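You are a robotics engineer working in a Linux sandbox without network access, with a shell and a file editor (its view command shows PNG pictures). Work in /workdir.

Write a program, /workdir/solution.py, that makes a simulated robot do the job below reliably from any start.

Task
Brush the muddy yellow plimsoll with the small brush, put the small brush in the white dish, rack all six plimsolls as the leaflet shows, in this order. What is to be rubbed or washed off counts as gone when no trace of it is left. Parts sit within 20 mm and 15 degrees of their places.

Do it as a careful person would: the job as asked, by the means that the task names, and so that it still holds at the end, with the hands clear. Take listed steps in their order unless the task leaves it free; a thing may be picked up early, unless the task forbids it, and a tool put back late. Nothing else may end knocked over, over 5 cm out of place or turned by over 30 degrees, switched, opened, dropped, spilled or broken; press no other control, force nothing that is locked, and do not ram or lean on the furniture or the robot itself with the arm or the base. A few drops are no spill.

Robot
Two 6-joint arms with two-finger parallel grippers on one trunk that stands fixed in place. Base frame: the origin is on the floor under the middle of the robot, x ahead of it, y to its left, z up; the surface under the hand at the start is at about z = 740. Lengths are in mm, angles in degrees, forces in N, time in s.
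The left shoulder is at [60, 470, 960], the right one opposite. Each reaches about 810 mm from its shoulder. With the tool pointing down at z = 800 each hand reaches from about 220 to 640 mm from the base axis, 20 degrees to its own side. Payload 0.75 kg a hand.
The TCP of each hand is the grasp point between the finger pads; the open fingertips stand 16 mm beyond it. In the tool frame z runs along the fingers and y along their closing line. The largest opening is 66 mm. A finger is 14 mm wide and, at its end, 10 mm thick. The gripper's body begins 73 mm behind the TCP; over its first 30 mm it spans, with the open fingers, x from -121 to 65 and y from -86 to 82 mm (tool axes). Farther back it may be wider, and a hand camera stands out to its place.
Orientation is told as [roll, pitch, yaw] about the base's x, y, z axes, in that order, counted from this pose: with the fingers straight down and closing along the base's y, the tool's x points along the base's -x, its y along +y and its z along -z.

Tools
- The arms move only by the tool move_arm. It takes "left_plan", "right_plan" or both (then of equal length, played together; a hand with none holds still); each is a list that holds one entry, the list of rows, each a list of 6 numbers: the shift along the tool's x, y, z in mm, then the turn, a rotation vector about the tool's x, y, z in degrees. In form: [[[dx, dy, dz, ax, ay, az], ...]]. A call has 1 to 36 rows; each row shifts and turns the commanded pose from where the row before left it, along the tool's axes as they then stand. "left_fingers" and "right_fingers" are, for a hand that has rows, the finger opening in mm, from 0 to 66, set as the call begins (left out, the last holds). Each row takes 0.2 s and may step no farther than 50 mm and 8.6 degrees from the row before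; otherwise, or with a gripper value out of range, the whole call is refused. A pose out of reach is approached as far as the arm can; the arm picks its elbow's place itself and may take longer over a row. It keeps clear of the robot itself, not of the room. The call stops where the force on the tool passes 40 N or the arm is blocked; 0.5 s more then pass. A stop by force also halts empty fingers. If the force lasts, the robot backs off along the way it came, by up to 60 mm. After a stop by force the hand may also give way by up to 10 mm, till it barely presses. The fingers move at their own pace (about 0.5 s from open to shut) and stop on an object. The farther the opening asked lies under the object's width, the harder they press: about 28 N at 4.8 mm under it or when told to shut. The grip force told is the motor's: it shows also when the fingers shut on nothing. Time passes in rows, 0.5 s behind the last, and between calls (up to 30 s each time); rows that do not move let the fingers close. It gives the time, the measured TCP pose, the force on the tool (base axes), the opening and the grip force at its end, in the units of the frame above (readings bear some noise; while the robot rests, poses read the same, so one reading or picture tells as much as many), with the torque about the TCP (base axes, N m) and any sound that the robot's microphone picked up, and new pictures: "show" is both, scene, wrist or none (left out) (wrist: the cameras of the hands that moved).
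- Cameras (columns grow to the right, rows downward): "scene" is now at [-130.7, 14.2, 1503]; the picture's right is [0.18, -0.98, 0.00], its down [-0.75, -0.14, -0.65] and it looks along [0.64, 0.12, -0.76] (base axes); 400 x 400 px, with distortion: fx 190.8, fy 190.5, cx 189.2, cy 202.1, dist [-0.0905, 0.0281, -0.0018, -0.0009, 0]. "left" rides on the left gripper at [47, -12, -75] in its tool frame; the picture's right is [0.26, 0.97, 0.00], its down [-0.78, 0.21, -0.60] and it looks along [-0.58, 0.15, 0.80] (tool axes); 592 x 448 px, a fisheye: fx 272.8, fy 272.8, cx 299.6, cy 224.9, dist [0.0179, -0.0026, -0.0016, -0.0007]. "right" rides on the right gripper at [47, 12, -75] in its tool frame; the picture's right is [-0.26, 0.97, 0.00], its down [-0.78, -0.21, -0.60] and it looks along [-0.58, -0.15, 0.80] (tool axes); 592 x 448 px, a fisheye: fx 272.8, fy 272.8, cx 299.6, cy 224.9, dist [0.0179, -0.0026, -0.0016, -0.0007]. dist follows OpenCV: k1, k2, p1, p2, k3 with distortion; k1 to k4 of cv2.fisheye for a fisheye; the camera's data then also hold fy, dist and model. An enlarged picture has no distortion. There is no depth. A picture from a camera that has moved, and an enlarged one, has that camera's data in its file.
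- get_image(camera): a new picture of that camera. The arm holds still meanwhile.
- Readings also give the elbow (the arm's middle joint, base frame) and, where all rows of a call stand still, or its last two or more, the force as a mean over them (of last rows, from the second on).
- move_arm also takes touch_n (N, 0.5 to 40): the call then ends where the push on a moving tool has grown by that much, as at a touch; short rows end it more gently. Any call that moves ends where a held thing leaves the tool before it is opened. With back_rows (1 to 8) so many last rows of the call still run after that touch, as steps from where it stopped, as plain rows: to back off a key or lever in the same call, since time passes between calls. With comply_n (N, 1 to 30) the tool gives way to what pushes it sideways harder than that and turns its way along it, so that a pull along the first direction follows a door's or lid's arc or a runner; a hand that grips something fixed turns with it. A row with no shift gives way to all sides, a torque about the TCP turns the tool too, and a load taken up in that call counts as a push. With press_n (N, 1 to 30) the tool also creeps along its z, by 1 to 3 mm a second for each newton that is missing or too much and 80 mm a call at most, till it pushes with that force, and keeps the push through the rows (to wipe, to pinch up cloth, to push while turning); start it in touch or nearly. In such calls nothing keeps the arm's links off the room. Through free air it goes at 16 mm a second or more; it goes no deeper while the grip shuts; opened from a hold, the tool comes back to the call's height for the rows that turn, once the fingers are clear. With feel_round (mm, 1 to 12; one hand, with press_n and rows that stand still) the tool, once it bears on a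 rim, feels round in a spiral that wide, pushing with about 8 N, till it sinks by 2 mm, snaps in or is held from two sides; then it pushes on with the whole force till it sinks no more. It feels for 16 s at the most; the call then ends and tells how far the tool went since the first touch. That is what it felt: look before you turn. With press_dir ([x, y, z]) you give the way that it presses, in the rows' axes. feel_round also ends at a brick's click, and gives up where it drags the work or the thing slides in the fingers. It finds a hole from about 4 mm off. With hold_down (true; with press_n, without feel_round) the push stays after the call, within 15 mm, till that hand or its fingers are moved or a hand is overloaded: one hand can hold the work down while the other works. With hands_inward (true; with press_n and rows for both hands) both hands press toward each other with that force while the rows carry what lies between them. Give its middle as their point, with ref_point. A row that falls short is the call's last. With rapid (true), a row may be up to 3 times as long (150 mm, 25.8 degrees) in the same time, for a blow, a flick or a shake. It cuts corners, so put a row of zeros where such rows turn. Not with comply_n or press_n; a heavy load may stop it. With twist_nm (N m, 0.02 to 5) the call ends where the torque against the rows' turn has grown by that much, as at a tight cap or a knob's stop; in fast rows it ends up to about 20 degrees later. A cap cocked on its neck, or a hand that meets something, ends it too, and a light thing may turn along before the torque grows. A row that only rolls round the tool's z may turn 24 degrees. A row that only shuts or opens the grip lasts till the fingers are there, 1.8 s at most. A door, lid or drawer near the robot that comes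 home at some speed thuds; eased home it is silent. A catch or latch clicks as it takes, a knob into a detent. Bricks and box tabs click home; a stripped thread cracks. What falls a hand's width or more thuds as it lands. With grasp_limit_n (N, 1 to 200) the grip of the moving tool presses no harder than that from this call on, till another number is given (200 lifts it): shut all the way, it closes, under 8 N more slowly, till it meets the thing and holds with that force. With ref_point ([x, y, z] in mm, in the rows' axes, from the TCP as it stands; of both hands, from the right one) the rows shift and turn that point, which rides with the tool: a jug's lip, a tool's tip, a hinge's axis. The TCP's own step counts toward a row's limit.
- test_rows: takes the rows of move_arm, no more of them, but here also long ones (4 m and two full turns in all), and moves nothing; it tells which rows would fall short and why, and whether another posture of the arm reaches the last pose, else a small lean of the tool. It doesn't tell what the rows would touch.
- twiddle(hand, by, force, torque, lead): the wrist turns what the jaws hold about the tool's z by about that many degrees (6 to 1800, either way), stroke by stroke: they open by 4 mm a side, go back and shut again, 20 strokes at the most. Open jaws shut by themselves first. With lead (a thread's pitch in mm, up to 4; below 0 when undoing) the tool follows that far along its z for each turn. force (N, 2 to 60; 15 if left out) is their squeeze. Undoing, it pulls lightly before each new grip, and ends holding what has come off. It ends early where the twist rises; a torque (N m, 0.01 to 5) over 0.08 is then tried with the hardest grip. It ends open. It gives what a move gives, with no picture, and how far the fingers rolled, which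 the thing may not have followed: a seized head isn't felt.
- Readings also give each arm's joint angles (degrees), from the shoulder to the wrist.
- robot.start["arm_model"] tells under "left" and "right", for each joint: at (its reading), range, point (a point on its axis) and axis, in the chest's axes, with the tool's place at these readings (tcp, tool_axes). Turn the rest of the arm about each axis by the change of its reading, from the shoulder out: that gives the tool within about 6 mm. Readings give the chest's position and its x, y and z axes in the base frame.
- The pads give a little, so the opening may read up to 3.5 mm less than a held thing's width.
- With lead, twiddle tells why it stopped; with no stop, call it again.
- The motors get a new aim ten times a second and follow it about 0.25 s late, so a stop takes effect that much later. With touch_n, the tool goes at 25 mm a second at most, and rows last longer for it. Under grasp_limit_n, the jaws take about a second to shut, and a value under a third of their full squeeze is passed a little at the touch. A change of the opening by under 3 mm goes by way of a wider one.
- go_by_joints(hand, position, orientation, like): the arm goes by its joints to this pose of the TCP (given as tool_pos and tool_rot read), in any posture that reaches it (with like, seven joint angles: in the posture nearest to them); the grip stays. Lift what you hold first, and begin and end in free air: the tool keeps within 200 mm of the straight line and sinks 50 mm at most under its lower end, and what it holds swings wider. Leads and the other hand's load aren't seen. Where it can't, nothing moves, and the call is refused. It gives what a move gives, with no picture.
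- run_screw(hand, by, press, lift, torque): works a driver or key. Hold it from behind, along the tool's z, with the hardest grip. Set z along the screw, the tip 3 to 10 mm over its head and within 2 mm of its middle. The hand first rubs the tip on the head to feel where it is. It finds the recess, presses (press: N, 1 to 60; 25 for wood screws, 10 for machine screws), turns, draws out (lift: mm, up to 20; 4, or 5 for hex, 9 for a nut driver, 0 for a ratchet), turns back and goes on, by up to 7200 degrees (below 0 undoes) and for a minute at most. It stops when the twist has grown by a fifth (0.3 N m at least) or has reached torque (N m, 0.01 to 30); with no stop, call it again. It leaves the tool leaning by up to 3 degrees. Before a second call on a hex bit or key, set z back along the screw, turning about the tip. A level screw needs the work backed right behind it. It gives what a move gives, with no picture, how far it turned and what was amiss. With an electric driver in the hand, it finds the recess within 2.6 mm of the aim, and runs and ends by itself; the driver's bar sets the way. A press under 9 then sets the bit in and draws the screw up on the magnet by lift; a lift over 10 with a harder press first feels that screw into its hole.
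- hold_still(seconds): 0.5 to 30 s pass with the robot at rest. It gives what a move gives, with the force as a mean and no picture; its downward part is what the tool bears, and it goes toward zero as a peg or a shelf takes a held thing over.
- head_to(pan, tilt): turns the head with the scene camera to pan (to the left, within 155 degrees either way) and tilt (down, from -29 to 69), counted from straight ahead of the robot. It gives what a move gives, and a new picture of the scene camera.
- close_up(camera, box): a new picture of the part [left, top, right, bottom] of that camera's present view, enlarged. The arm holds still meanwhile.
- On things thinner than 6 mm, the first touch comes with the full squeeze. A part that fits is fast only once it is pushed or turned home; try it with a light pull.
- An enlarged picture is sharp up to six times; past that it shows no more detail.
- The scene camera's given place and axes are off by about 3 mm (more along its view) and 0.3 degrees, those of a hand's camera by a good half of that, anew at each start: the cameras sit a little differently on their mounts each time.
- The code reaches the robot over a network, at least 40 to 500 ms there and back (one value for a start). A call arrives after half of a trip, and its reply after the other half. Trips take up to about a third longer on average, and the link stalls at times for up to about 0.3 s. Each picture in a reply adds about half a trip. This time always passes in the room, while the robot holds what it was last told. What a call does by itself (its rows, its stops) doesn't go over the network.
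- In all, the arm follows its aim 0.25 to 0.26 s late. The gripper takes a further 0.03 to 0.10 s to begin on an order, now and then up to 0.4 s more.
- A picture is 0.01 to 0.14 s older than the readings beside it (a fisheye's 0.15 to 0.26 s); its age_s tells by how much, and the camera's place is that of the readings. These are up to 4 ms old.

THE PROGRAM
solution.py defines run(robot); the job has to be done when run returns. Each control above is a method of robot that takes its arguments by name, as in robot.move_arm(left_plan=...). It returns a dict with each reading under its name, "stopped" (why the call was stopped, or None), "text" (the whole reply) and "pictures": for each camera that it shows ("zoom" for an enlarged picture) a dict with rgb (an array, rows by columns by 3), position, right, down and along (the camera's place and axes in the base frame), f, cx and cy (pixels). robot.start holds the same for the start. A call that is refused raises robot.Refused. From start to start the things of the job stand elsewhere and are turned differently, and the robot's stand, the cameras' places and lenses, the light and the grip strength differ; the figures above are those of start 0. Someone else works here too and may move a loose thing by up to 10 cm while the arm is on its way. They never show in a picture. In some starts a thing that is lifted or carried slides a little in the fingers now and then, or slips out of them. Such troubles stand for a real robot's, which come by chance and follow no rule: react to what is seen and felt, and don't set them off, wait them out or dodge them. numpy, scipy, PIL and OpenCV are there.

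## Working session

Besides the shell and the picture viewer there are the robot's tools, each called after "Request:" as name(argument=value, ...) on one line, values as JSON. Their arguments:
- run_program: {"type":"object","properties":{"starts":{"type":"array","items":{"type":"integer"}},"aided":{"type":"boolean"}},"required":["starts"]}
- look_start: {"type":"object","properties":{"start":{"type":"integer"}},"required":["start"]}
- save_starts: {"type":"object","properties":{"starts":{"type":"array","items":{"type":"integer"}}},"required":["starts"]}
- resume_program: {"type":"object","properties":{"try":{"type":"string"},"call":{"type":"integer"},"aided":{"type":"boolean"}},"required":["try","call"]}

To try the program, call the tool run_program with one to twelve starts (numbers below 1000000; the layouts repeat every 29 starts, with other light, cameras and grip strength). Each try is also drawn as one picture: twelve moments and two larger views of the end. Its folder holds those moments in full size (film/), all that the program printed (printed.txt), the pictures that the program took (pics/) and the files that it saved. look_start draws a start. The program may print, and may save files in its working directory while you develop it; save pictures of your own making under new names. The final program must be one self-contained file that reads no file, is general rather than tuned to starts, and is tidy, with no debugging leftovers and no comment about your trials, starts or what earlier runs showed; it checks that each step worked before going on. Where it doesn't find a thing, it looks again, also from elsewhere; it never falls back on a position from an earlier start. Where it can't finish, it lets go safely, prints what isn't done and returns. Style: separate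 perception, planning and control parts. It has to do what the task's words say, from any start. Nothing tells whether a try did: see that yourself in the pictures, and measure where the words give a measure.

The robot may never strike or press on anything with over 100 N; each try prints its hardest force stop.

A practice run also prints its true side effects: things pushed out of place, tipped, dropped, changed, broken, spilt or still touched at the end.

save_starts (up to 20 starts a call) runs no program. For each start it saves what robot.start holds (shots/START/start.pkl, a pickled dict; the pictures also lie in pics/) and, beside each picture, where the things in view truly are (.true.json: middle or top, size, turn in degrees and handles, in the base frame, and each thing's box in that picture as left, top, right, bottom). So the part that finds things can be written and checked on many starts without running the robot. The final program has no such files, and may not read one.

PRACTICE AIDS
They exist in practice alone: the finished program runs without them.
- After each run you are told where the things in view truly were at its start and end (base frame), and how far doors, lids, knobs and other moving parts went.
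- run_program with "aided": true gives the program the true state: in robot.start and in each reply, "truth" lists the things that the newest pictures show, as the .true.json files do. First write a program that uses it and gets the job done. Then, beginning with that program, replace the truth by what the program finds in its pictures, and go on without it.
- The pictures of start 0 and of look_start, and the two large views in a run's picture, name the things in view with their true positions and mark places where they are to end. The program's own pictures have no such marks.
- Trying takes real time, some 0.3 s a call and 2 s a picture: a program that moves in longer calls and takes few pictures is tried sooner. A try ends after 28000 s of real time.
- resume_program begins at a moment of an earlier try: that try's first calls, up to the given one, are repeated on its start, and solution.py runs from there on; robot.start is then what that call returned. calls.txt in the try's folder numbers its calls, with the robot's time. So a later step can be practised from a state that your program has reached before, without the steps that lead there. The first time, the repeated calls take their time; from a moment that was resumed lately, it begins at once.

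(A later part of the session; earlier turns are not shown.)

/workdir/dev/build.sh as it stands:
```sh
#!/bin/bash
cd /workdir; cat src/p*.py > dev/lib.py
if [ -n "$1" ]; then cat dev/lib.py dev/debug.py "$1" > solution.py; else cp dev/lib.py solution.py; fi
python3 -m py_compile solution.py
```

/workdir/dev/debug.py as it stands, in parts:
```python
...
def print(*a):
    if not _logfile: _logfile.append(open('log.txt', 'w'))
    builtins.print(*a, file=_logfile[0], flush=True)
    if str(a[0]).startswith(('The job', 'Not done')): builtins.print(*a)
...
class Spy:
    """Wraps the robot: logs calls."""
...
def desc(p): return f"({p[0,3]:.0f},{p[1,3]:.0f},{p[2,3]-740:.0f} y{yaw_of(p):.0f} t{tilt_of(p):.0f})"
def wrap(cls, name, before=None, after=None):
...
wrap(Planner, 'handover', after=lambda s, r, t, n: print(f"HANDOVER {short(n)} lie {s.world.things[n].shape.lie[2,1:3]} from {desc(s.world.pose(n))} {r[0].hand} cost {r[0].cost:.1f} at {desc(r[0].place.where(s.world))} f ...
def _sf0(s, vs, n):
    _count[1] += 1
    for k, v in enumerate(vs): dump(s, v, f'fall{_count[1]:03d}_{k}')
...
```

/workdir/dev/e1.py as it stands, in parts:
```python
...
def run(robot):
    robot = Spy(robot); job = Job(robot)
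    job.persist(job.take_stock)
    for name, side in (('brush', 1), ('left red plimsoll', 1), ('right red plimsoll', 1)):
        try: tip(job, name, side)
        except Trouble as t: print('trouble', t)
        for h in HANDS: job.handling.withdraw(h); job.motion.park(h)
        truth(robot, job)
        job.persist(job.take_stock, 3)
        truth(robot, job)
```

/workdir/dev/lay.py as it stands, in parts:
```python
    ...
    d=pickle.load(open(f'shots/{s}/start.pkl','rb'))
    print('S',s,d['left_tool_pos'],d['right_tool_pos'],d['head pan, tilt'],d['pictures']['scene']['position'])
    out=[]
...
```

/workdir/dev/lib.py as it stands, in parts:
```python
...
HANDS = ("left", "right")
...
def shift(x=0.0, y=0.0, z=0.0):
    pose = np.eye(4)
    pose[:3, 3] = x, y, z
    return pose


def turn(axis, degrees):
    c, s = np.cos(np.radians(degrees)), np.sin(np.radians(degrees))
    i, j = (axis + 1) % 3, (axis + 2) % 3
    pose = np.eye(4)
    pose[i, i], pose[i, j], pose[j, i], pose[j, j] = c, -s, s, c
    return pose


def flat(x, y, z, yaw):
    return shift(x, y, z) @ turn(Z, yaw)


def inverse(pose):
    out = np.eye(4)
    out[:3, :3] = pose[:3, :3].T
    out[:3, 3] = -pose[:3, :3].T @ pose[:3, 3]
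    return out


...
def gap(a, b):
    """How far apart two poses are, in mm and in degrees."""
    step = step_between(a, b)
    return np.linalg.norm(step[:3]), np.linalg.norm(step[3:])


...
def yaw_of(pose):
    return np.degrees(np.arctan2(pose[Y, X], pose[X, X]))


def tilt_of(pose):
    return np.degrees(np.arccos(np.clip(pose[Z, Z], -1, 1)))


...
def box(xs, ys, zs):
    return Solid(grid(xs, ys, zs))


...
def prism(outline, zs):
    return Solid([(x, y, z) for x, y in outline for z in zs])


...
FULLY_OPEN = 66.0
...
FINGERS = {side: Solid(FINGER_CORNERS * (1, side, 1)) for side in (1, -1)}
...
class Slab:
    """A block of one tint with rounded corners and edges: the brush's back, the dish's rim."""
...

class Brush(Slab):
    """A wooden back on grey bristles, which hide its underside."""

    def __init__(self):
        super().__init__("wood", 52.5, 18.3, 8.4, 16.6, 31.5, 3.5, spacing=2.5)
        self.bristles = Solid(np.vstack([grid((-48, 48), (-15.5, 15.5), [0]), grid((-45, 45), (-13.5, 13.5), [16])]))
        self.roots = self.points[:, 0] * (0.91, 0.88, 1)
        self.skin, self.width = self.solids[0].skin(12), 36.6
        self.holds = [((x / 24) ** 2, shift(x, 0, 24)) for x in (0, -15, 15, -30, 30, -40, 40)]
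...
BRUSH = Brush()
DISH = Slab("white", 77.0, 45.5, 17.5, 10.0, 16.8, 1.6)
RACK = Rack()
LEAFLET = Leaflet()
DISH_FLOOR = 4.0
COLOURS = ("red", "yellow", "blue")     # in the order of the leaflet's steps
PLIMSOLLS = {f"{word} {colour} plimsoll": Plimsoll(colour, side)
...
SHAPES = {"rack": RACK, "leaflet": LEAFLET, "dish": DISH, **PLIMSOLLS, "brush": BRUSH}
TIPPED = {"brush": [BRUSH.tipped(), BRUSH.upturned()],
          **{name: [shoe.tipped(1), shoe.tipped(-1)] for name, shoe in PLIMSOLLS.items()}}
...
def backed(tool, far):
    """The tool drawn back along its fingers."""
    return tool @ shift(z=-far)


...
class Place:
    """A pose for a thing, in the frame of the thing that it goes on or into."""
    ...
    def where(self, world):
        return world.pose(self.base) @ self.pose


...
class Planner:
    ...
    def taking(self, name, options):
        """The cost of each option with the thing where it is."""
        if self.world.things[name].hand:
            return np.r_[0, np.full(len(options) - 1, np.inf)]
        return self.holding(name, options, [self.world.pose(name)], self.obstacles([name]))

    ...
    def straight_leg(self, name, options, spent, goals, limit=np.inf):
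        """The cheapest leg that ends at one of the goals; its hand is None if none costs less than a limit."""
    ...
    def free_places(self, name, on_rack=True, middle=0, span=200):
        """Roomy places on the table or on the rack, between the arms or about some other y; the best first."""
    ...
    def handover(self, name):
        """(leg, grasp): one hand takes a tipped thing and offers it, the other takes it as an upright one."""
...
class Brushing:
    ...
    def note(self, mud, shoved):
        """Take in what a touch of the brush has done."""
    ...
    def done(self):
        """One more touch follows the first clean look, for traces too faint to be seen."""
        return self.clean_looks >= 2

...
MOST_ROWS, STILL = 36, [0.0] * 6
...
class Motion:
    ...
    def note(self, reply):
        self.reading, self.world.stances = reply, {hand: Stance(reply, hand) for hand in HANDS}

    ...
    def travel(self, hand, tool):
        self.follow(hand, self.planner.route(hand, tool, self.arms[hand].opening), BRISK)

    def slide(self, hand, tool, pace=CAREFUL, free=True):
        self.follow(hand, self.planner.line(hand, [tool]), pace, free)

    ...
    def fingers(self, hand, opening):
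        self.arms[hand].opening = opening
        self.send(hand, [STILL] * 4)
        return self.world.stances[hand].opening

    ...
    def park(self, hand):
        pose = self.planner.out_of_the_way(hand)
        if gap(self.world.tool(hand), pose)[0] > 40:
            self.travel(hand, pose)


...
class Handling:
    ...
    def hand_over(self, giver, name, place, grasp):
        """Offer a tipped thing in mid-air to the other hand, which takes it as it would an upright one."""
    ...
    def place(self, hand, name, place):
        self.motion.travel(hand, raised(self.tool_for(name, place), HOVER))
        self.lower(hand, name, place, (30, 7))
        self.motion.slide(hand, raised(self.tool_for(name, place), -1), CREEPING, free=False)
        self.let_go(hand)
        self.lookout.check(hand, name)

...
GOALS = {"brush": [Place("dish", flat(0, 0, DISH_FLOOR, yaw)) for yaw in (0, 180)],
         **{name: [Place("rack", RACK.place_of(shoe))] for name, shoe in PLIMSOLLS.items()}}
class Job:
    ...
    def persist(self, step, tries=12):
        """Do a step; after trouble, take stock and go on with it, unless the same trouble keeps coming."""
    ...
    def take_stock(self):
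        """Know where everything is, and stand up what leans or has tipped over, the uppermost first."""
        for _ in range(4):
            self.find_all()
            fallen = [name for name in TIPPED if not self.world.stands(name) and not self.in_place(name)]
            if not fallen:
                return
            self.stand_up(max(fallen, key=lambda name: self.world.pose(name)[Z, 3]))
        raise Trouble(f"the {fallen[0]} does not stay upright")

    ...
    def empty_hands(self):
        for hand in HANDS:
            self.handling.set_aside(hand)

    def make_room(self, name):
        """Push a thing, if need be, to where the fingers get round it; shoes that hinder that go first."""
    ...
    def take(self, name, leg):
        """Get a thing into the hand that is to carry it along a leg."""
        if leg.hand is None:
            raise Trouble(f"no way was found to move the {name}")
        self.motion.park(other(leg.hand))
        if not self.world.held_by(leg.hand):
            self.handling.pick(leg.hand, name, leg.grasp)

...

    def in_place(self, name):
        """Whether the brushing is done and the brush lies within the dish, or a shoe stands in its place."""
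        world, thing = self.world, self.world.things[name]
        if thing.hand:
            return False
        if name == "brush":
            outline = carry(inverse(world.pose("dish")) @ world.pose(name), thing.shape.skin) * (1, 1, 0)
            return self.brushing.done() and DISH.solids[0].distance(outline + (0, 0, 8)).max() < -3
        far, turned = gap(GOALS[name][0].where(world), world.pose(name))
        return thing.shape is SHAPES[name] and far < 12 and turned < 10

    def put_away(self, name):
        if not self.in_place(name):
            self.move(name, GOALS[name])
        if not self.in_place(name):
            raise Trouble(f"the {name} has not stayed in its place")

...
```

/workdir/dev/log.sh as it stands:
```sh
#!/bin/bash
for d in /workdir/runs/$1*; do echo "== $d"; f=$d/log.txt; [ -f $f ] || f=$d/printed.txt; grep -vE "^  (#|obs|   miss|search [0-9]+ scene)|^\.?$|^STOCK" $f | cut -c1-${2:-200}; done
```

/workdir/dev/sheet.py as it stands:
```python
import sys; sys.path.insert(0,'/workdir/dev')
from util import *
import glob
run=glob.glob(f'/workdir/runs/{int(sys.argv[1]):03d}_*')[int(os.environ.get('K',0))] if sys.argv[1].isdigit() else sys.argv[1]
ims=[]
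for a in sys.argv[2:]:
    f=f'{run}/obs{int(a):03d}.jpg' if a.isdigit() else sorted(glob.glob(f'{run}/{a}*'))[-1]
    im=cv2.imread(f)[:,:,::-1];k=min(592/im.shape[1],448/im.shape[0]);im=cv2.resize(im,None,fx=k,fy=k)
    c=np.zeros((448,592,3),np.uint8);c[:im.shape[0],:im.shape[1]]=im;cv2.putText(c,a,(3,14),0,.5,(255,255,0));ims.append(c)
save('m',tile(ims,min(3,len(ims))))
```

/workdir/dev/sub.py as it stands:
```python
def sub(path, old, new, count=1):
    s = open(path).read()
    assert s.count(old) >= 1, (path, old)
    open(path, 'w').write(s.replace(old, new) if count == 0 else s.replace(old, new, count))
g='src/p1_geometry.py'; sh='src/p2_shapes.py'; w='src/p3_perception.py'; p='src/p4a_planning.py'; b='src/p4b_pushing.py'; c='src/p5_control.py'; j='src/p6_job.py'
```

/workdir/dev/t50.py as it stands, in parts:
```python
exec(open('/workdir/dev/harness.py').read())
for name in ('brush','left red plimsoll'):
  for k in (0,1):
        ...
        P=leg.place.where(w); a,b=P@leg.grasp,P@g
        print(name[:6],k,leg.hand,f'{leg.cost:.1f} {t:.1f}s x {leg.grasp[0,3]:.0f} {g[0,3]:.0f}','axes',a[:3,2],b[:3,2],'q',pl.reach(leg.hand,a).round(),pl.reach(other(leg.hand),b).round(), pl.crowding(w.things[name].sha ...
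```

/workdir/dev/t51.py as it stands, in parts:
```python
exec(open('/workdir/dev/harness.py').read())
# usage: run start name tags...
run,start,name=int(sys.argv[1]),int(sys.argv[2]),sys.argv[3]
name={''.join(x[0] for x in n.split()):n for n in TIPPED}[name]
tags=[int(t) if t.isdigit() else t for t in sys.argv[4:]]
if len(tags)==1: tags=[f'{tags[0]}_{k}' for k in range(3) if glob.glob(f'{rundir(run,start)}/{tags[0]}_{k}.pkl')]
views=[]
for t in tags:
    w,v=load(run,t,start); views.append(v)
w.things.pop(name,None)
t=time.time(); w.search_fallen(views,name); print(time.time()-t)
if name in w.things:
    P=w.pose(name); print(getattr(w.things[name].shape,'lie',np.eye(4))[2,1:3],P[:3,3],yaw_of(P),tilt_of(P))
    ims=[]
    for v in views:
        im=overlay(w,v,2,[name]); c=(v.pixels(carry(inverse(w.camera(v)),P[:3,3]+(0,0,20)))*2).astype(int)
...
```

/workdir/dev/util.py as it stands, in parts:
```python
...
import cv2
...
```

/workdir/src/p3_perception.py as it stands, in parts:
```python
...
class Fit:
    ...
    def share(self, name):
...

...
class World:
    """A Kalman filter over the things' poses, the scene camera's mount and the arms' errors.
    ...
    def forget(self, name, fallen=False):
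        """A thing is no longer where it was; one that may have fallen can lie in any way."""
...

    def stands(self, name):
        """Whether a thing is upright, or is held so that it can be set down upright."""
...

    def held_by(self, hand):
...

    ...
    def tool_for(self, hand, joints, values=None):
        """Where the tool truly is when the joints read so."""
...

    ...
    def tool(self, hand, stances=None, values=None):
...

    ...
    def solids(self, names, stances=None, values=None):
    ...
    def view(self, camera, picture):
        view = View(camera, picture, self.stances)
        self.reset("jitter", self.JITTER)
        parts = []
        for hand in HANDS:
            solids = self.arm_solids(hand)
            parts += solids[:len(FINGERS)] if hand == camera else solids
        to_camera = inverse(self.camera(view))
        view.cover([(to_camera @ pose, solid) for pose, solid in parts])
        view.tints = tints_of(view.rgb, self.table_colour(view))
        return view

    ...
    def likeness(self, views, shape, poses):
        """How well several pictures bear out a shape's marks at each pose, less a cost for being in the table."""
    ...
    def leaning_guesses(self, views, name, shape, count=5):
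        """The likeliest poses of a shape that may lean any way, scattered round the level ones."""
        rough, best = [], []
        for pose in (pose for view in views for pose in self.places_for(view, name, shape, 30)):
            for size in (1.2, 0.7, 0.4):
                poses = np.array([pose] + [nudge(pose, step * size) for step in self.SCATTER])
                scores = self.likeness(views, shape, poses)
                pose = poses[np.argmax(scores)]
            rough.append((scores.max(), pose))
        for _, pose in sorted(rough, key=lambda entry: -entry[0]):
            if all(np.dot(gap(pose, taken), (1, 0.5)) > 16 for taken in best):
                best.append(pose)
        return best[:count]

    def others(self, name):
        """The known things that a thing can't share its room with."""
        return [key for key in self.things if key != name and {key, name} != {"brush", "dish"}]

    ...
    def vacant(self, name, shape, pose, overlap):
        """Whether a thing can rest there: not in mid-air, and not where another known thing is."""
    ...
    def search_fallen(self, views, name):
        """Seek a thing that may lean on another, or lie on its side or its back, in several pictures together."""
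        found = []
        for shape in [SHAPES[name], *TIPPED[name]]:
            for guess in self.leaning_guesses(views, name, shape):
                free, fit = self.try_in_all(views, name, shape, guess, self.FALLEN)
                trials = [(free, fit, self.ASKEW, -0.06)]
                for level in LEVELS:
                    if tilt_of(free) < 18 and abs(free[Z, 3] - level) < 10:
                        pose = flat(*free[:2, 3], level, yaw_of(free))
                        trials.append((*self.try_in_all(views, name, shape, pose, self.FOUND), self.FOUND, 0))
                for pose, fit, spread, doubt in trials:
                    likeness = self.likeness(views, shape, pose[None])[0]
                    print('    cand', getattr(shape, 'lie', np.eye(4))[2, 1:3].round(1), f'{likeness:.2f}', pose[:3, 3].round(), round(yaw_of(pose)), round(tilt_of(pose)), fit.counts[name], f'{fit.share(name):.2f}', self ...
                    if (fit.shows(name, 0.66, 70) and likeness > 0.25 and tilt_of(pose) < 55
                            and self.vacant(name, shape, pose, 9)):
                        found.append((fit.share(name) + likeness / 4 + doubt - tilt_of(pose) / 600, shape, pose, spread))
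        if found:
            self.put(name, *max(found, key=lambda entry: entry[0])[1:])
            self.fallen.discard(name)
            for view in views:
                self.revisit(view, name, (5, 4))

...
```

View /workdir/dev/m.png

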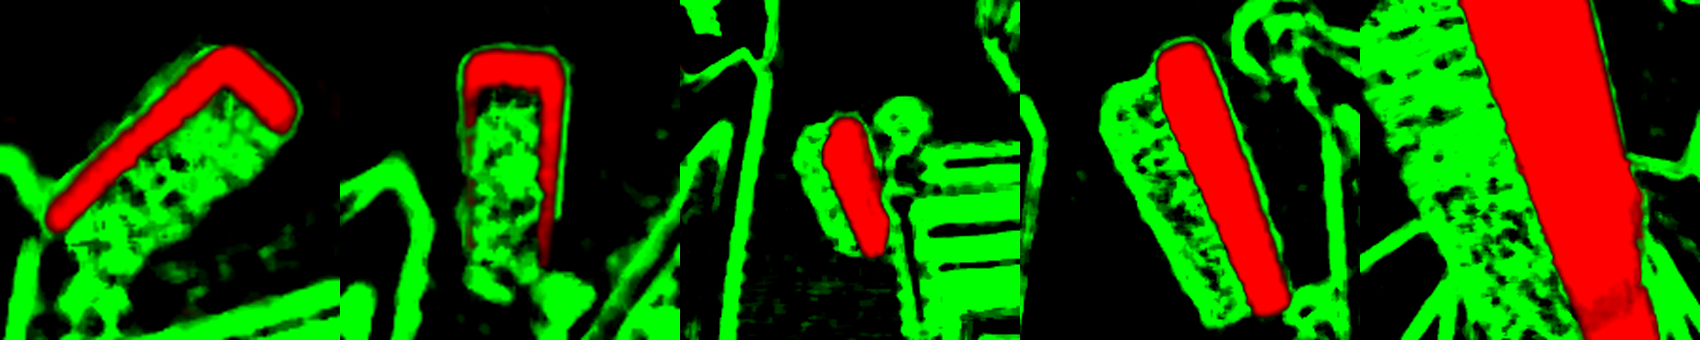

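```bash
cd /workdir; export OMP_NUM_THREADS=1; cat > /tmp/ed.py <<'EOF'
exec(open('dev/sub.py').read())
sub(w, "            if all(np.dot(gap(pose, taken), (1, 0.5)) > 16 for taken in best):", "            if self.vacant(name, shape, pose, 18) and all(np.dot(gap(pose, taken), (1, 0.5)) > 16 for taken in best):")
s = open(w).read()
line = [l for l in s.split('\n') if "print('    cand'" in l][0]
open(w, 'w').write(s.replace(line + '\n', ''))
sub('dev/debug.py', "def _sf0(", '''def _tia(s, r, t, vs, n, shape, pose, spread):
    pose, fit = r
    if fit.share(n) > .55: print('  search cand', getattr(shape, 'lie', np.eye(4))[2, 1:3].round(1), f'{s.likeness(vs, shape, pose[None])[0]:.2f}', desc(pose), fit.counts[n], f'{fit.share(n):.2f}', s.vacant(n, shape, pose, 9), 'free' if spread is World.FALLEN else 'level')
wrap(World, 'try_in_all', after=_tia)
def _sf0(''')
sub('dev/t51.py', "t=time.time(); w.search_fallen", '''_t=World.try_in_all
def _tia(s,vs,n,shape,pose,spread):
    pose,fit=_t(s,vs,n,shape,pose,spread)
    if fit.share(n)>.5: print('  cand', getattr(shape, 'lie', np.eye(4))[2, 1:3].round(1), f'{s.likeness(vs, shape, pose[None])[0]:.2f}', pose[:3,3].round(), round(yaw_of(pose)), round(tilt_of(pose)), fit.counts[n], f'{fit.share(n):.2f}', s.vacant(n, shape, pose, 9), 'free' if spread is World.FALLEN else 'level')
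    return pose,fit
World.try_in_all=_tia
t=time.time(); w.search_fallen''')
sub('dev/log.sh', "search [0-9]+ scene", "search [0-9]+ scene|search cand")
EOF
python3 /tmp/ed.py
cat > dev/e5.py <<'EOF'
def truth(robot, job, name):
    r = robot.move_arm(left_plan=[[STILL]], show='scene'); job.motion.note(r)
    for t in r.get('truth', []):
        if t['name'].replace('muddy', 'left') in (name, 'small ' + name) or t.get('tilt'): print('TRUTH', {k: v for k, v in t.items() if k not in ('box', 'size')})
def drop(job, name, roll, pitch, height, onto=None):
    pl, world = job.planner, job.world
    job.make_room(name)
    shape, options = world.things[name].shape, pl.options(name)
    rolled = shift(z=height) @ turn(Y, pitch) @ turn(X, roll)
    if onto:
        places = [Place(onto[0], flat(*onto[1], yaw) @ rolled) for yaw in range(0, 360, 30)]
    else:
        places = [replace(place, pose=place.pose @ rolled) for place in pl.free_places(name, on_rack=False, middle=world.pose(name)[Y, 3] / 2)][:600]
    leg = pl.straight_leg(name, options, pl.taking(name, options), places)
    if leg.hand is None: print('DROP impossible', name); return
    print('DROP', name, roll, pitch, onto, leg.hand, f'{leg.cost:.1f}', desc(leg.place.where(world)))
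    job.take(name, leg)
    job.motion.travel(leg.hand, job.handling.tool_for(name, leg.place))
    job.motion.fingers(leg.hand, FULLY_OPEN)
    world.forget(name, fallen=True)
    job.motion.slide(leg.hand, backed(world.tool(leg.hand), 50))
def run(robot):
    robot = Spy(robot); job = Job(robot)
    job.persist(job.take_stock)
    for entry in DROPS[int(abs(robot.start['left_tool_pos'][0]) * 10) % len(DROPS)]:
        try: drop(job, *entry)
        except Trouble as t:
            print('trouble', t); job.persist(job.recover, 3); continue
        for h in HANDS: job.motion.park(h)
        truth(robot, job, entry[0])
        if not job.persist(job.take_stock, 4): print('Not done: FAILED'); return
        truth(robot, job, entry[0])
    print('The job: drops done')
DROPS = [[('brush', 80, 0, 90), ('left red plimsoll', 85, 0, 95), ('brush', 115, 0, 125), ('right red plimsoll', -85, 0, 95)]]
EOF
./dev/build.sh dev/e5.py; tail -8 /tmp/t12.txt | cut -c1-250
```

```text
13 PUSH(b,inf) (380,138,0,-169)STOP-[6s] b:r5.5[5s] x-15 c-12 b-90 n20 b:r0.0 rrp:l0.2 lrp:l3.0 lyp:l0.4 ryp:l0.5 lbp:l1.5 rbp:l6.4@(350,-25,0,-45)[3s] rbp:r3.3
14 (371,149,0,-153)STOP-[3s] b:r2.6 x0 c0 b-104 n46 b:r0.0 rrp:l0.3 lrp:l3.0 lyp:l0.4 ryp:l0.9 lbp:l1.1 rbp:l6.5@(375,0,0,90)[4s] rbp:r3.3
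15 (326,132,0,179)STOP(275,50,0,-112)[22s] lyp:l0.1 b:r4.2 x30 c24 b-90 n22 b:r0.0 rrp:l0.4 lrp:r10.7@(484,0,63,180)[7s] lrp:l3.6 ryp:l0.5 lyp:l0.5 lbp:r4.0@(275,0,0,-135) lbp:l1.0 rbp:l4.8@(275,0,0,-135)[3s] rbp:r1.7
16 PUSH(b,inf) (376,164,0,179)STOP-[4s] b:r5.0[5s] x0 c12 b-104 n12 b:r0.0 rrp:l0.8 lrp:r4.9@(325,-75,0,-45)[4s] lrp:l1.6 lyp:l0.2 ryp:l0.5 lbp:l1.1 rbp:l6.4@(350,-25,0,-45)[3s] rbp:r3.3
17 PUSH(b,inf) (379,151,0,-173)STOP-[3s] b:r2.6 x0 c0 b-90 n42 b:r4.7@(525,-125,0,23)[3s] b:r0.3 rrp:l0.3 lrp:r5.8@(325,-125,0,-45)[3s] lrp:l2.1 lyp:l0.4 ryp:l0.5 lbp:l1.5 rbp:l6.4@(300,0,0,-112)[4s] rbp:l3.2
18 PUSH(b,inf) (383,143,0,151)STOP-[5s] b:r4.9[9s] x0 c-12 b90 n38 b:r0.0 rrp:l0.3 lrp:r5.7@(350,-75,0,0)[4s] lrp:l2.2 lyp:l1.2 ryp:l0.5 lbp:l1.6 rbp:l6.6@(350,-25,0,-45)[4s] rbp:r3.3
19 (314,109,0,173)STOP(325,100,0,-135)[7s] lyp:l0.7 b:r9.2[6s] x30 c24 b104 n16 b:r0.0 rrp:l0.3 lrp:r5.8@(325,-125,0,-45)[3s] lrp:l2.1 lyp:l0.7 ryp:l0.6 lbp:l1.0 rbp:l5.2@(275,0,0,-135)[3s] rbp:r1.7
20 PUSH(b,inf) (334,157,0,175)STOP(350,-25,0,-180)[3s] lyp:l0.3 b:r1.9 x-15 c-12 b90 n40 b:r0.0 rrp:l0.2 lrp:r6.1@(300,-150,0,-90)[3s] lrp:l2.4 ryp:l0.2 lyp:l0.6 lbp:l3.5@(300,0,0,-90) lbp:l0.5 rbp:l6.4@(300,0,0,-112)[4s] rbp:l3.2
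```

Request:
run_program(starts=[30], aided=true)

```text
start 30: the program ran to its end; ended at 363 s after 117 calls; force stops 0; side effects: none; picture: runs/035_start30/film.png
truly, at the start (base frame, mm): small brush middle [530.0, -119.0, 756.0], turned -16.0 degrees; muddy yellow plimsoll middle [363.0, 146.0, 763.0], turned -177.0 degrees; dish top [504.0, -239.0, 744.0], turned -76.0 degrees; left red plimsoll middle [369.0, -89.0, 763.0], turned 22.0 degrees; right red plimsoll middle [367.0, 394.0, 763.0], turned -165.0 degrees; right yellow plimsoll middle [364.0, 270.0, 763.0], turned -148.0 degrees; left blue plimsoll middle [358.0, 42.0, 763.0], turned -177.0 degrees; right blue plimsoll middle [384.0, 559.0, 763.0], turned 31.0 degrees; white dish middle [504.0, -239.0, 748.0], turned -76.0 degrees; plimsoll leaflet middle [719.0, 111.0, 873.0], turned -85.0 degrees
truly, at the end (base frame, mm): small brush middle [302.0, -206.0, 756.0], turned 154.0 degrees; muddy yellow plimsoll middle [363.0, 146.0, 763.0], turned -177.0 degrees; dish top [504.0, -239.0, 744.0], turned -76.0 degrees; left red plimsoll middle [295.0, -78.0, 763.0], turned 52.0 degrees; right red plimsoll middle [338.0, 374.0, 763.0], turned -14.0 degrees; right yellow plimsoll middle [364.0, 270.0, 763.0], turned -148.0 degrees; left blue plimsoll middle [358.0, 42.0, 763.0], turned -177.0 degrees; right blue plimsoll middle [384.0, 559.0, 763.0], turned 31.0 degrees
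The job: drops done
```

```bash
cd /workdir; dev/log.sh 035 220; tail -5 runs/035_start30/printed.txt | cut -c1-200
```

```text
== /workdir/runs/035_start30
DROP brush 80 0 None right 3.4 (350,-181,90 y22 t80)
TRUTH {'name': 'small brush', 'centre': [302.0, -206.0, 756.0], 'yaw': 154.0, 'tilt': 0, 'foot_top_z': [740.0, 772.0]}
FALLEN 12 brush ('(302,-200,2 y-26 t0)', array([0., 1.])) [14.0s]
TRUTH {'name': 'small brush', 'centre': [302.0, -206.0, 756.0], 'yaw': 154.0, 'tilt': 0, 'foot_top_z': [740.0, 772.0]}
DROP left red plimsoll 85 0 None right 0.6 (325,-66,95 y67 t85)
TRUTH {'name': 'left red plimsoll', 'centre': [295.0, -78.0, 763.0], 'yaw': 52.0, 'tilt': 0, 'foot_top_z': [740.0, 787.0]}
FALLEN 13 lrp ('(294,-72,1 y53 t0)', array([0., 1.])) [15.8s]
TRUTH {'name': 'left red plimsoll', 'centre': [295.0, -78.0, 763.0], 'yaw': 52.0, 'tilt': 0, 'foot_top_z': [740.0, 787.0]}
DROP impossible brush
TRUTH {'name': 'small brush', 'centre': [302.0, -206.0, 756.0], 'yaw': 154.0, 'tilt': 0, 'foot_top_z': [740.0, 772.0]}
TRUTH {'name': 'small brush', 'centre': [302.0, -206.0, 756.0], 'yaw': 154.0, 'tilt': 0, 'foot_top_z': [740.0, 772.0]}
DROP right red plimsoll -85 0 None left 6.9 (375,401,95 y-45 t85)
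TRUTH {'name': 'right red plimsoll', 'centre': [338.0, 374.0, 763.0], 'yaw': -14.0, 'tilt': 0, 'foot_top_z': [740.0, 787.0]}
FALLEN 14 rrp ('(336,381,-0 y-14 t0)', array([0., 1.])) [13.8s]
TRUTH {'name': 'right red plimsoll', 'centre': [338.0, 374.0, 763.0], 'yaw': -14.0, 'tilt': 0, 'foot_top_z': [740.0, 787.0]}
The job: drops done
The job: drops done
```

```bash
cd /workdir; cat > /tmp/ed.py <<'EOF'
exec(open('dev/sub.py').read())
sub('dev/e5.py', 'def run(robot):', '''def lay(job, name, k):
    import copy
    world = job.world
    job.make_room(name)
    shape = copy.copy(SHAPES[name]); shape.upright = TIPPED[name][k]; shape.lie = inverse(shape.upright.lie)
    world.things[name].shape = shape
    leg, grasp = job.planner.handover(name)
    job.take(name, leg)
    job.handling.hand_over(leg.hand, name, leg.place, grasp)
    job.empty_hands()
    world.forget(name, fallen=True)
def run(robot):''')
sub('dev/e5.py', "        try: drop(job, *entry)", "        try: (lay if len(entry) == 2 else drop)(job, *entry)")
s = open('dev/e5.py').read()
open('dev/e5.py', 'w').write(s[:s.index('DROPS = [[')] + '''DROPS = [[('brush', 0), ('left red plimsoll', 0), ('brush', 1), ('left red plimsoll', 1)]]
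''')
EOF
python3 /tmp/ed.py; ./dev/build.sh dev/e5.py
```

```text
(no output)
```

Request:
run_program(starts=[30], aided=true)

```text
start 30: the program ran to its end; ended at 1074 s after 351 calls; force stops 0; side effects: none; picture: runs/036_start30/film.png
truly, at the start (base frame, mm): small brush middle [530.0, -119.0, 756.0], turned -16.0 degrees; muddy yellow plimsoll middle [363.0, 146.0, 763.0], turned -177.0 degrees; dish top [504.0, -239.0, 744.0], turned -76.0 degrees; left red plimsoll middle [369.0, -89.0, 763.0], turned 22.0 degrees; right red plimsoll middle [367.0, 394.0, 763.0], turned -165.0 degrees; right yellow plimsoll middle [364.0, 270.0, 763.0], turned -148.0 degrees; left blue plimsoll middle [358.0, 42.0, 763.0], turned -177.0 degrees; right blue plimsoll middle [384.0, 559.0, 763.0], turned 31.0 degrees; white dish middle [504.0, -239.0, 748.0], turned -76.0 degrees; plimsoll leaflet middle [719.0, 111.0, 873.0], turned -85.0 degrees
truly, at the end (base frame, mm): small brush middle [531.0, -1.0, 818.0], turned 40.0 degrees; muddy yellow plimsoll middle [363.0, 146.0, 763.0], turned -177.0 degrees; dish top [504.0, -239.0, 744.0], turned -76.0 degrees; left red plimsoll middle [400.0, -96.0, 763.0], turned -45.0 degrees; right red plimsoll middle [367.0, 394.0, 763.0], turned -165.0 degrees; right yellow plimsoll middle [364.0, 270.0, 763.0], turned -148.0 degrees; left blue plimsoll middle [358.0, 42.0, 763.0], turned -177.0 degrees; right blue plimsoll middle [384.0, 559.0, 763.0], turned 31.0 degrees
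The job: drops done
```

```bash
cd /workdir; dev/log.sh 036 220
```

```text
== /workdir/runs/036_start30
HANDOVER brush lie [-1.   0.1] from (529,-111,0 y164 t0) right cost 5.6 at (440,0,190 y23 t45) first x -15 axis [ 0.  0. -1.] second x 36 axis [-0.5 -0.9 -0. ] [0s]
trouble the right arm stopped: stopped in row 20 (right hand): the held thing left the tool; the commanded pose is now the measured one
the brush has slipped out of the right hand
FALLEN 13 brush ('(363,-236,-2 y-125 t1)', array([1. , 0.1])) [13.9s]
HANDOVER brush lie [1.  0.1] from (363,-236,-2 y-125 t1) right cost 1.4 at (360,0,190 y-146 t39) first x 36 axis [ 0.  -0.1 -1. ] second x -30 axis [ 0.3  0.9 -0.1] [0s]
PLACED brush [-1.5  0.8 -3.3 -0.1  0.3  0.4]
HANDOVER lrp lie [-0.9 -0.4] from (369,-81,0 y22 t0) right cost 1.3 at (440,-0,190 y34 t46) first x -38 axis [-0.  0. -1.] second x 26 axis [-0.3 -0.9 -0. ] [0s]
NEAR obs49 lrp least 0.84 False (439,0,191 y32 t46) [0.8s]
NEAR obs50 lrp least 0.62 True (439,7,186 y36 t45) [0.9s]
NEAR obs57 lrp least 0.62 True (337,-103,1 y108 t10) [0.7s]
PLACED lrp [ -0.4   9.4   1.3 -14.6  -5.6  -5.3]
TRUTH {'name': 'left red plimsoll', 'centre': [342.0, -112.0, 763.0], 'yaw': 109.0, 'tilt': 93, 'foot_top_z': [730.0, 796.0]}
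FALLEN 14 lrp ('(347,-100,-0 y109 t25)', array([ 0.9, -0.4])) [14.7s]
HANDOVER lrp lie [ 0.9 -0.4] from (347,-100,-0 y109 t25) right cost 1.0 at (440,0,190 y-146 t70) first x 16 axis [-0.2  0.4 -0.9] second x -50 axis [0.2 0.9 0.4] [0s]
PLACED lrp [ 0.9 -2.8  1.2  0.  -0.  -2.4]
TRUTH {'name': 'left red plimsoll', 'centre': [347.0, -87.0, 763.0], 'yaw': -93.0, 'tilt': 0, 'foot_top_z': [740.0, 787.0]}
HANDOVER brush lie [-0. -1.] from (535,85,60 y1 t1) left cost 3.2 at (360,0,190 y-72 t105) first x 30 axis [ 0.5  0.  -0.9] second x -36 axis [-0. -0.  1.] [0s]
NEAR obs92 brush least 0.62 False (360,0,184 y-69 t103) [1.5s]
trouble the brush can't be made out in the right hand
FALLEN 15 brush ('(365,43,48 y88 t35)', array([ 0., -1.])) [23.2s]
HANDOVER brush lie [ 0. -1.] from (365,43,48 y88 t35) left cost 2.1 at (440,0,190 y90 t80) first x 36 axis [-0.  0. -1.] second x -15 axis [0.3 0.  0.9] [2s]
NEAR obs107 brush least 0.86 False (440,1,191 y87 t80) [1.5s]
NEAR obs108 brush least 0.86 False (440,1,192 y89 t80) [1.8s]
PLACED brush [-4.2  1.8 -2.6  0.1  0.6 -0.1]
HANDOVER lrp lie [ 0.9 -0.4] from (347,-83,0 y-91 t0) right cost 1.4 at (360,-0,190 y166 t44) first x -38 axis [ 0.2  0.  -1. ] second x 26 axis [-0.2  1.  -0. ] [1s]
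PLACED lrp [-1.5 -2.3 -0.9  4.  -2.2  3.5]
TRUTH {'name': 'left red plimsoll', 'centre': [374.0, -97.0, 762.0], 'yaw': 93.0, 'tilt': 110, 'foot_top_z': [727.0, 797.0]}
FALLEN 16 lrp ('(376,-88,-3 y94 t7)', array([-0.9, -0.4])) [19.5s]
HANDOVER lrp lie [-0.9 -0.4] from (376,-88,-3 y94 t7) right cost 1.4 at (440,0,190 y-7 t70) first x 26 axis [ 0.  -0.4 -0.9] second x -50 axis [ 0.2 -0.9  0.4] [0s]
PLACED lrp [ 1.5 -1.6 -0.3  0.  -0.1 -0. ]
TRUTH {'name': 'left red plimsoll', 'centre': [400.0, -96.0, 763.0], 'yaw': -45.0, 'tilt': 0, 'foot_top_z': [740.0, 787.0]}
The job: drops done
```

View /workdir/runs/036_start30/film.png

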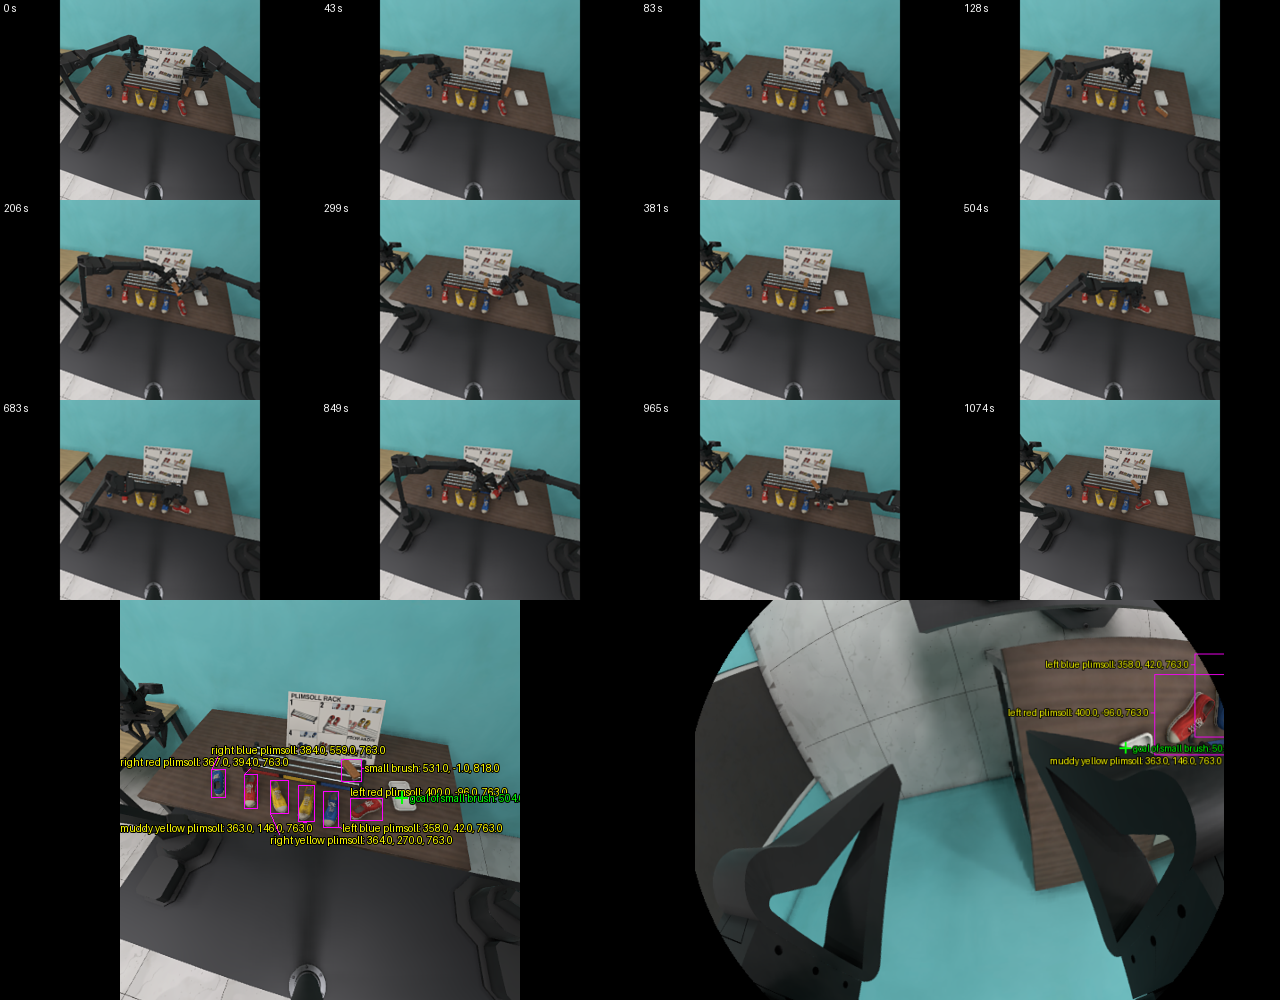

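```bash
cd /workdir; grep -E "obs (8[89]|9[0-4]|10[3-9]|11[0-2]) " runs/036_start30/log.txt | cut -c1-160; python3 dev/sheet.py runs/036_start30 90 92 105 106 107 109
```

```text
  obs 88 left rack:36/38 lyp:28/28 lbp:81/85 brush:90/92 lrp:42/42
  obs 89 left rack:36/36 dish:19/19 lyp:28/28 lbp:61/64 brush:93/94 lrp:24/24
  obs 90 left rack:24/24 dish:16/16 lbp:28/28 brush:40/40 lrp:26/26 grip [ 1.1 -0.5  1.7  0.6  0.4  0.1]
  obs 91 left rack:3/34 dish:74/84 lyp:0/18 brush:37/39 lrp:20/20 grip [ 1.1 -0.8  1.2  0.5 -0.8  0.1]
  obs 92 right rack:69/86 leaflet:24/26 dish:0/26 grip [ 1.1 -0.8  1.2  0.5 -0.8  0.1]
  obs 93 scene dish:94/94 lrp:41/41
  obs 94 scene rack:60/62 rrp:96/103 ryp:86/91 rbp:43/43
  obs 103 left rack:105/114 dish:51/51 lyp:101/106 lbp:36/36 lrp:70/70 brush:60/64
  obs 104 left rack:96/106 dish:43/43 lyp:96/104 lbp:21/21 lrp:71/71 brush:60/64
  obs 105 left rack:97/102 dish:36/36 lyp:98/103 lrp:23/23 brush:28/32 grip [-1.9  0.4 -0.9 -0.6  2.3  0.4]
  obs 106 left rack:7/24 dish:71/71 lyp:0/35 brush:28/34 grip [-3.2  0.4 -2.1 -0.6  2.5  0.3]
  obs 107 right rack:13/14 leaflet:6/12 lyp:25/31 ryp:21/26 lbp:53/61 lrp:62/68 brush:11/15 grip [-2.2 -0.1 -1.5 -0.2  2.4  0.2]
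  obs 108 right rack:12/13 leaflet:7/12 lyp:18/21 lbp:52/60 lrp:44/45 brush:11/15 grip [-2.   0.1 -1.1  1.3  1.8  0.6]
  obs 109 right lbp:54/60 lrp:38/42 brush:18/18 grip [-1.6  0.4 -0.9  3.2  1.4  0.9]
  obs 110 right rack:15/28 leaflet:7/12 lbp:43/43 lrp:13/13 brush:46/47 grip [-1.  -0.3  3.4  0.8  3.6  0.2]
  obs 111 right rack:30/30 leaflet:4/12 rrp:29/29 lyp:22/22 ryp:26/26 brush:44/48 grip [-0.   0.3  0.9  0.5  2.6  0.8]
  obs 112 right rack:20/21 lyp:14/14 brush:44/48 grip [0.5 0.6 0.3 0.7 2.3 1.4]
```

View /workdir/dev/m.png

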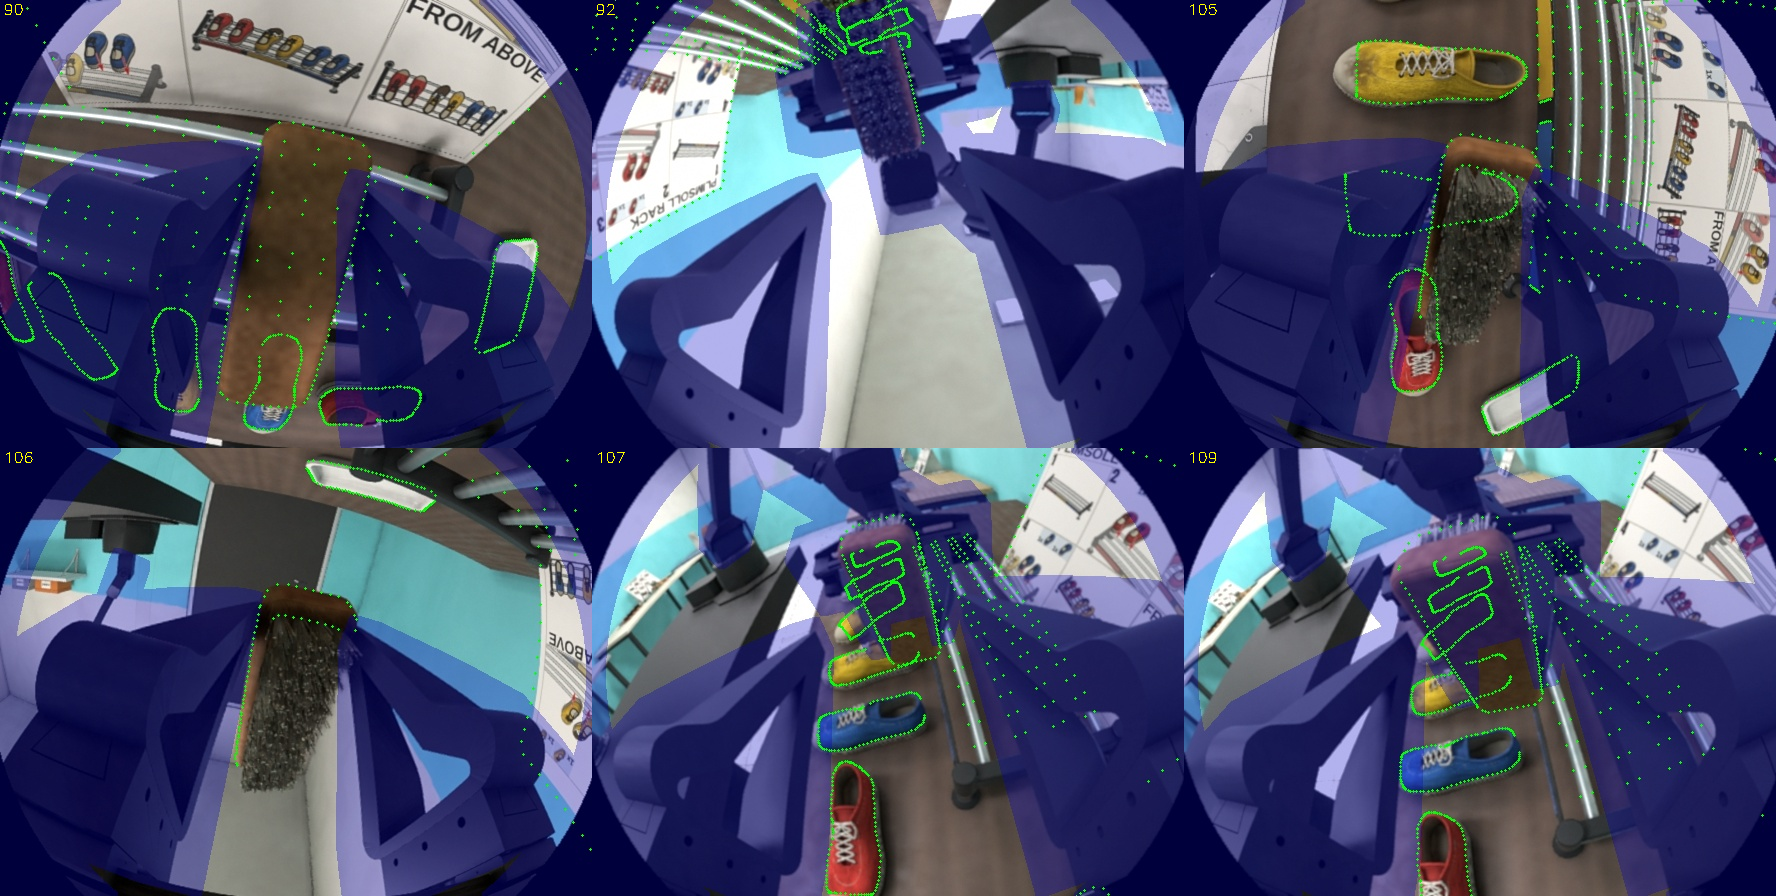

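```bash
cd /workdir; cat > /tmp/ed.py <<'EOF'
exec(open('dev/sub.py').read())
sub(w, '''            parts += solids[:len(FINGERS)] if hand == camera else solids
''', '''            parts += solids[:len(FINGERS)] if hand == camera or camera in HANDS and self.held_by(hand) else solids
''')
sub(sh, '''class Brush(Slab):''', '''class Dish(Slab):
    """A white tray with a low wall."""

    FLOOR = 4.0

    def __init__(self):
        super().__init__("white", 77.0, 45.5, 17.5, 10.0, 16.8, 1.6)
        self.solids = [prism(self.solids[0].corners[:, :2], (0, self.FLOOR - 1))]
        for side in (1, -1):
            self.solids += [box((-69, 69), (side * 38, side * 45.5), (0, 16.8)),
                            box((side * 69, side * 77), (-38, 38), (0, 16.8))]


class Brush(Slab):''')
sub(sh, '''DISH = Slab("white", 77.0, 45.5, 17.5, 10.0, 16.8, 1.6)''', 'DISH = Dish()')
sub(sh, 'DISH_FLOOR = 4.0\n', '')
sub(j, 'DISH_FLOOR', 'DISH.FLOOR')
sub(w, '''        """The known things that a thing can't share its room with."""
        return [key for key in self.things if key != name and {key, name} != {"brush", "dish"}]''', '''        return [key for key in self.things if key != name]''')
s = open(j).read()
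a = s.index('    def in_place('); e = s.index('    def put_away(')
open(j, 'w').write(s[:a] + '''    def in_place(self, name):
        """Whether a thing stands well within the limits of its place, and the brushing is done."""
        world = self.world
        gaps = [gap(goal.where(world), world.pose(name)) for goal in GOALS[name]]
        return (self.brushing.done() and world.stands(name) and not world.things[name].hand
                and any(far < 12 and turned < 10 for far, turned in gaps))

''' + s[e:])
sub(j, "if not self.world.stands(name) and not self.in_place(name)]", "if not self.world.stands(name)]")
s = open('dev/e5.py').read()
open('dev/e5.py', 'w').write(s[:s.index('DROPS = [[')] + '''DROPS = [[('brush', 0, 0, 70, ('dish', (30, 30, 0))), ('left red plimsoll', 0, 0, 90, ('left blue plimsoll', (0, 15, 0))),
          ('brush', 0, 0, 90, ('left yellow plimsoll', (0, 10, 0))), ('right yellow plimsoll', 0, 0, 100, ('rack', (-85, 0, 0))),
          ('brush', 0, 20, 110, ('rack', (-20, -100, 0))), ('left red plimsoll', 0, 0, 70, ('dish', (0, 20, 0))),
          ('right red plimsoll', 0, 20, 110, ('rack', (-10, 180, 0)))]]
''')
EOF
python3 /tmp/ed.py; ./dev/build.sh dev/e5.py; grep -n '"dish"\|DISH' src/*.py | cut -c1-170
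```

```text
src/p2_shapes.py:279:DISH = Dish()
src/p2_shapes.py:285:SHAPES = {"rack": RACK, "leaflet": LEAFLET, "dish": DISH, **PLIMSOLLS, "brush": BRUSH}
src/p4a_planning.py:326:        obstacles = self.obstacles([self.world.held_by(hand), "dish"])
src/p6_job.py:6:GOALS = {"brush": [Place("dish", flat(0, 0, DISH.FLOOR, yaw)) for yaw in (0, 180)],
```

Request:
run_program(starts=[30,43], aided=true)

```text
start 30: the program ran to its end; ended at 1505 s after 473 calls; force stops 0; side effects: none; picture: runs/037_start30/film.png
truly, at the start (base frame, mm): small brush middle [530.0, -119.0, 756.0], turned -16.0 degrees; muddy yellow plimsoll middle [363.0, 146.0, 763.0], turned -177.0 degrees; dish top [504.0, -239.0, 744.0], turned -76.0 degrees; left red plimsoll middle [369.0, -89.0, 763.0], turned 22.0 degrees; right red plimsoll middle [367.0, 394.0, 763.0], turned -165.0 degrees; right yellow plimsoll middle [364.0, 270.0, 763.0], turned -148.0 degrees; left blue plimsoll middle [358.0, 42.0, 763.0], turned -177.0 degrees; right blue plimsoll middle [384.0, 559.0, 763.0], turned 31.0 degrees; white dish middle [504.0, -239.0, 748.0], turned -76.0 degrees; plimsoll leaflet middle [719.0, 111.0, 873.0], turned -85.0 degrees
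truly, at the end (base frame, mm): small brush middle [315.0, -152.0, 756.0], turned -1.0 degrees; muddy yellow plimsoll middle [363.0, 146.0, 763.0], turned -177.0 degrees; dish top [365.0, -294.0, 744.0], turned 91.0 degrees; left red plimsoll middle [476.0, -174.0, 763.0], turned -1.0 degrees; right red plimsoll middle [516.0, 377.0, 825.0], turned 0.0 degrees; right yellow plimsoll middle [371.0, 277.0, 763.0], turned -149.0 degrees; left blue plimsoll middle [358.0, 42.0, 763.0], turned -177.0 degrees; right blue plimsoll middle [384.0, 559.0, 763.0], turned 31.0 degrees; plimsoll leaflet middle [719.0, 111.0, 873.0], turned -85.0 degrees
The job: drops done

start 43: the program ran to its end; ended at 1098 s after 440 calls; force stops 0; side effects: none; picture: runs/037_start43/film.png
truly, at the start (base frame, mm): small brush middle [580.0, -142.0, 756.0], turned 1.0 degrees; muddy yellow plimsoll middle [371.0, 149.0, 763.0], turned -153.0 degrees; dish top [625.0, -245.0, 744.0], turned -81.0 degrees; left red plimsoll middle [341.0, -76.0, 763.0], turned 8.0 degrees; right red plimsoll middle [344.0, 387.0, 763.0], turned -171.0 degrees; right yellow plimsoll middle [374.0, 278.0, 763.0], turned -160.0 degrees; left blue plimsoll middle [342.0, 13.0, 763.0], turned -175.0 degrees; right blue plimsoll middle [380.0, 564.0, 763.0], turned 22.0 degrees
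truly, at the end (base frame, mm): small brush middle [324.0, -153.0, 756.0], turned 157.0 degrees; muddy yellow plimsoll middle [371.0, 149.0, 763.0], turned -153.0 degrees; dish top [625.0, -245.0, 744.0], turned -81.0 degrees; left red plimsoll middle [618.0, -236.0, 772.0], turned 4.0 degrees; right red plimsoll middle [516.0, 382.0, 825.0], turned 1.0 degrees; right yellow plimsoll middle [349.0, 244.0, 763.0], turned 0.0 degrees; left blue plimsoll middle [342.0, 13.0, 763.0], turned -175.0 degrees; right blue plimsoll middle [380.0, 564.0, 763.0], turned 22.0 degrees; plimsoll leaflet middle [793.0, 239.0, 873.0], turned -84.0 degrees
The job: drops done
```

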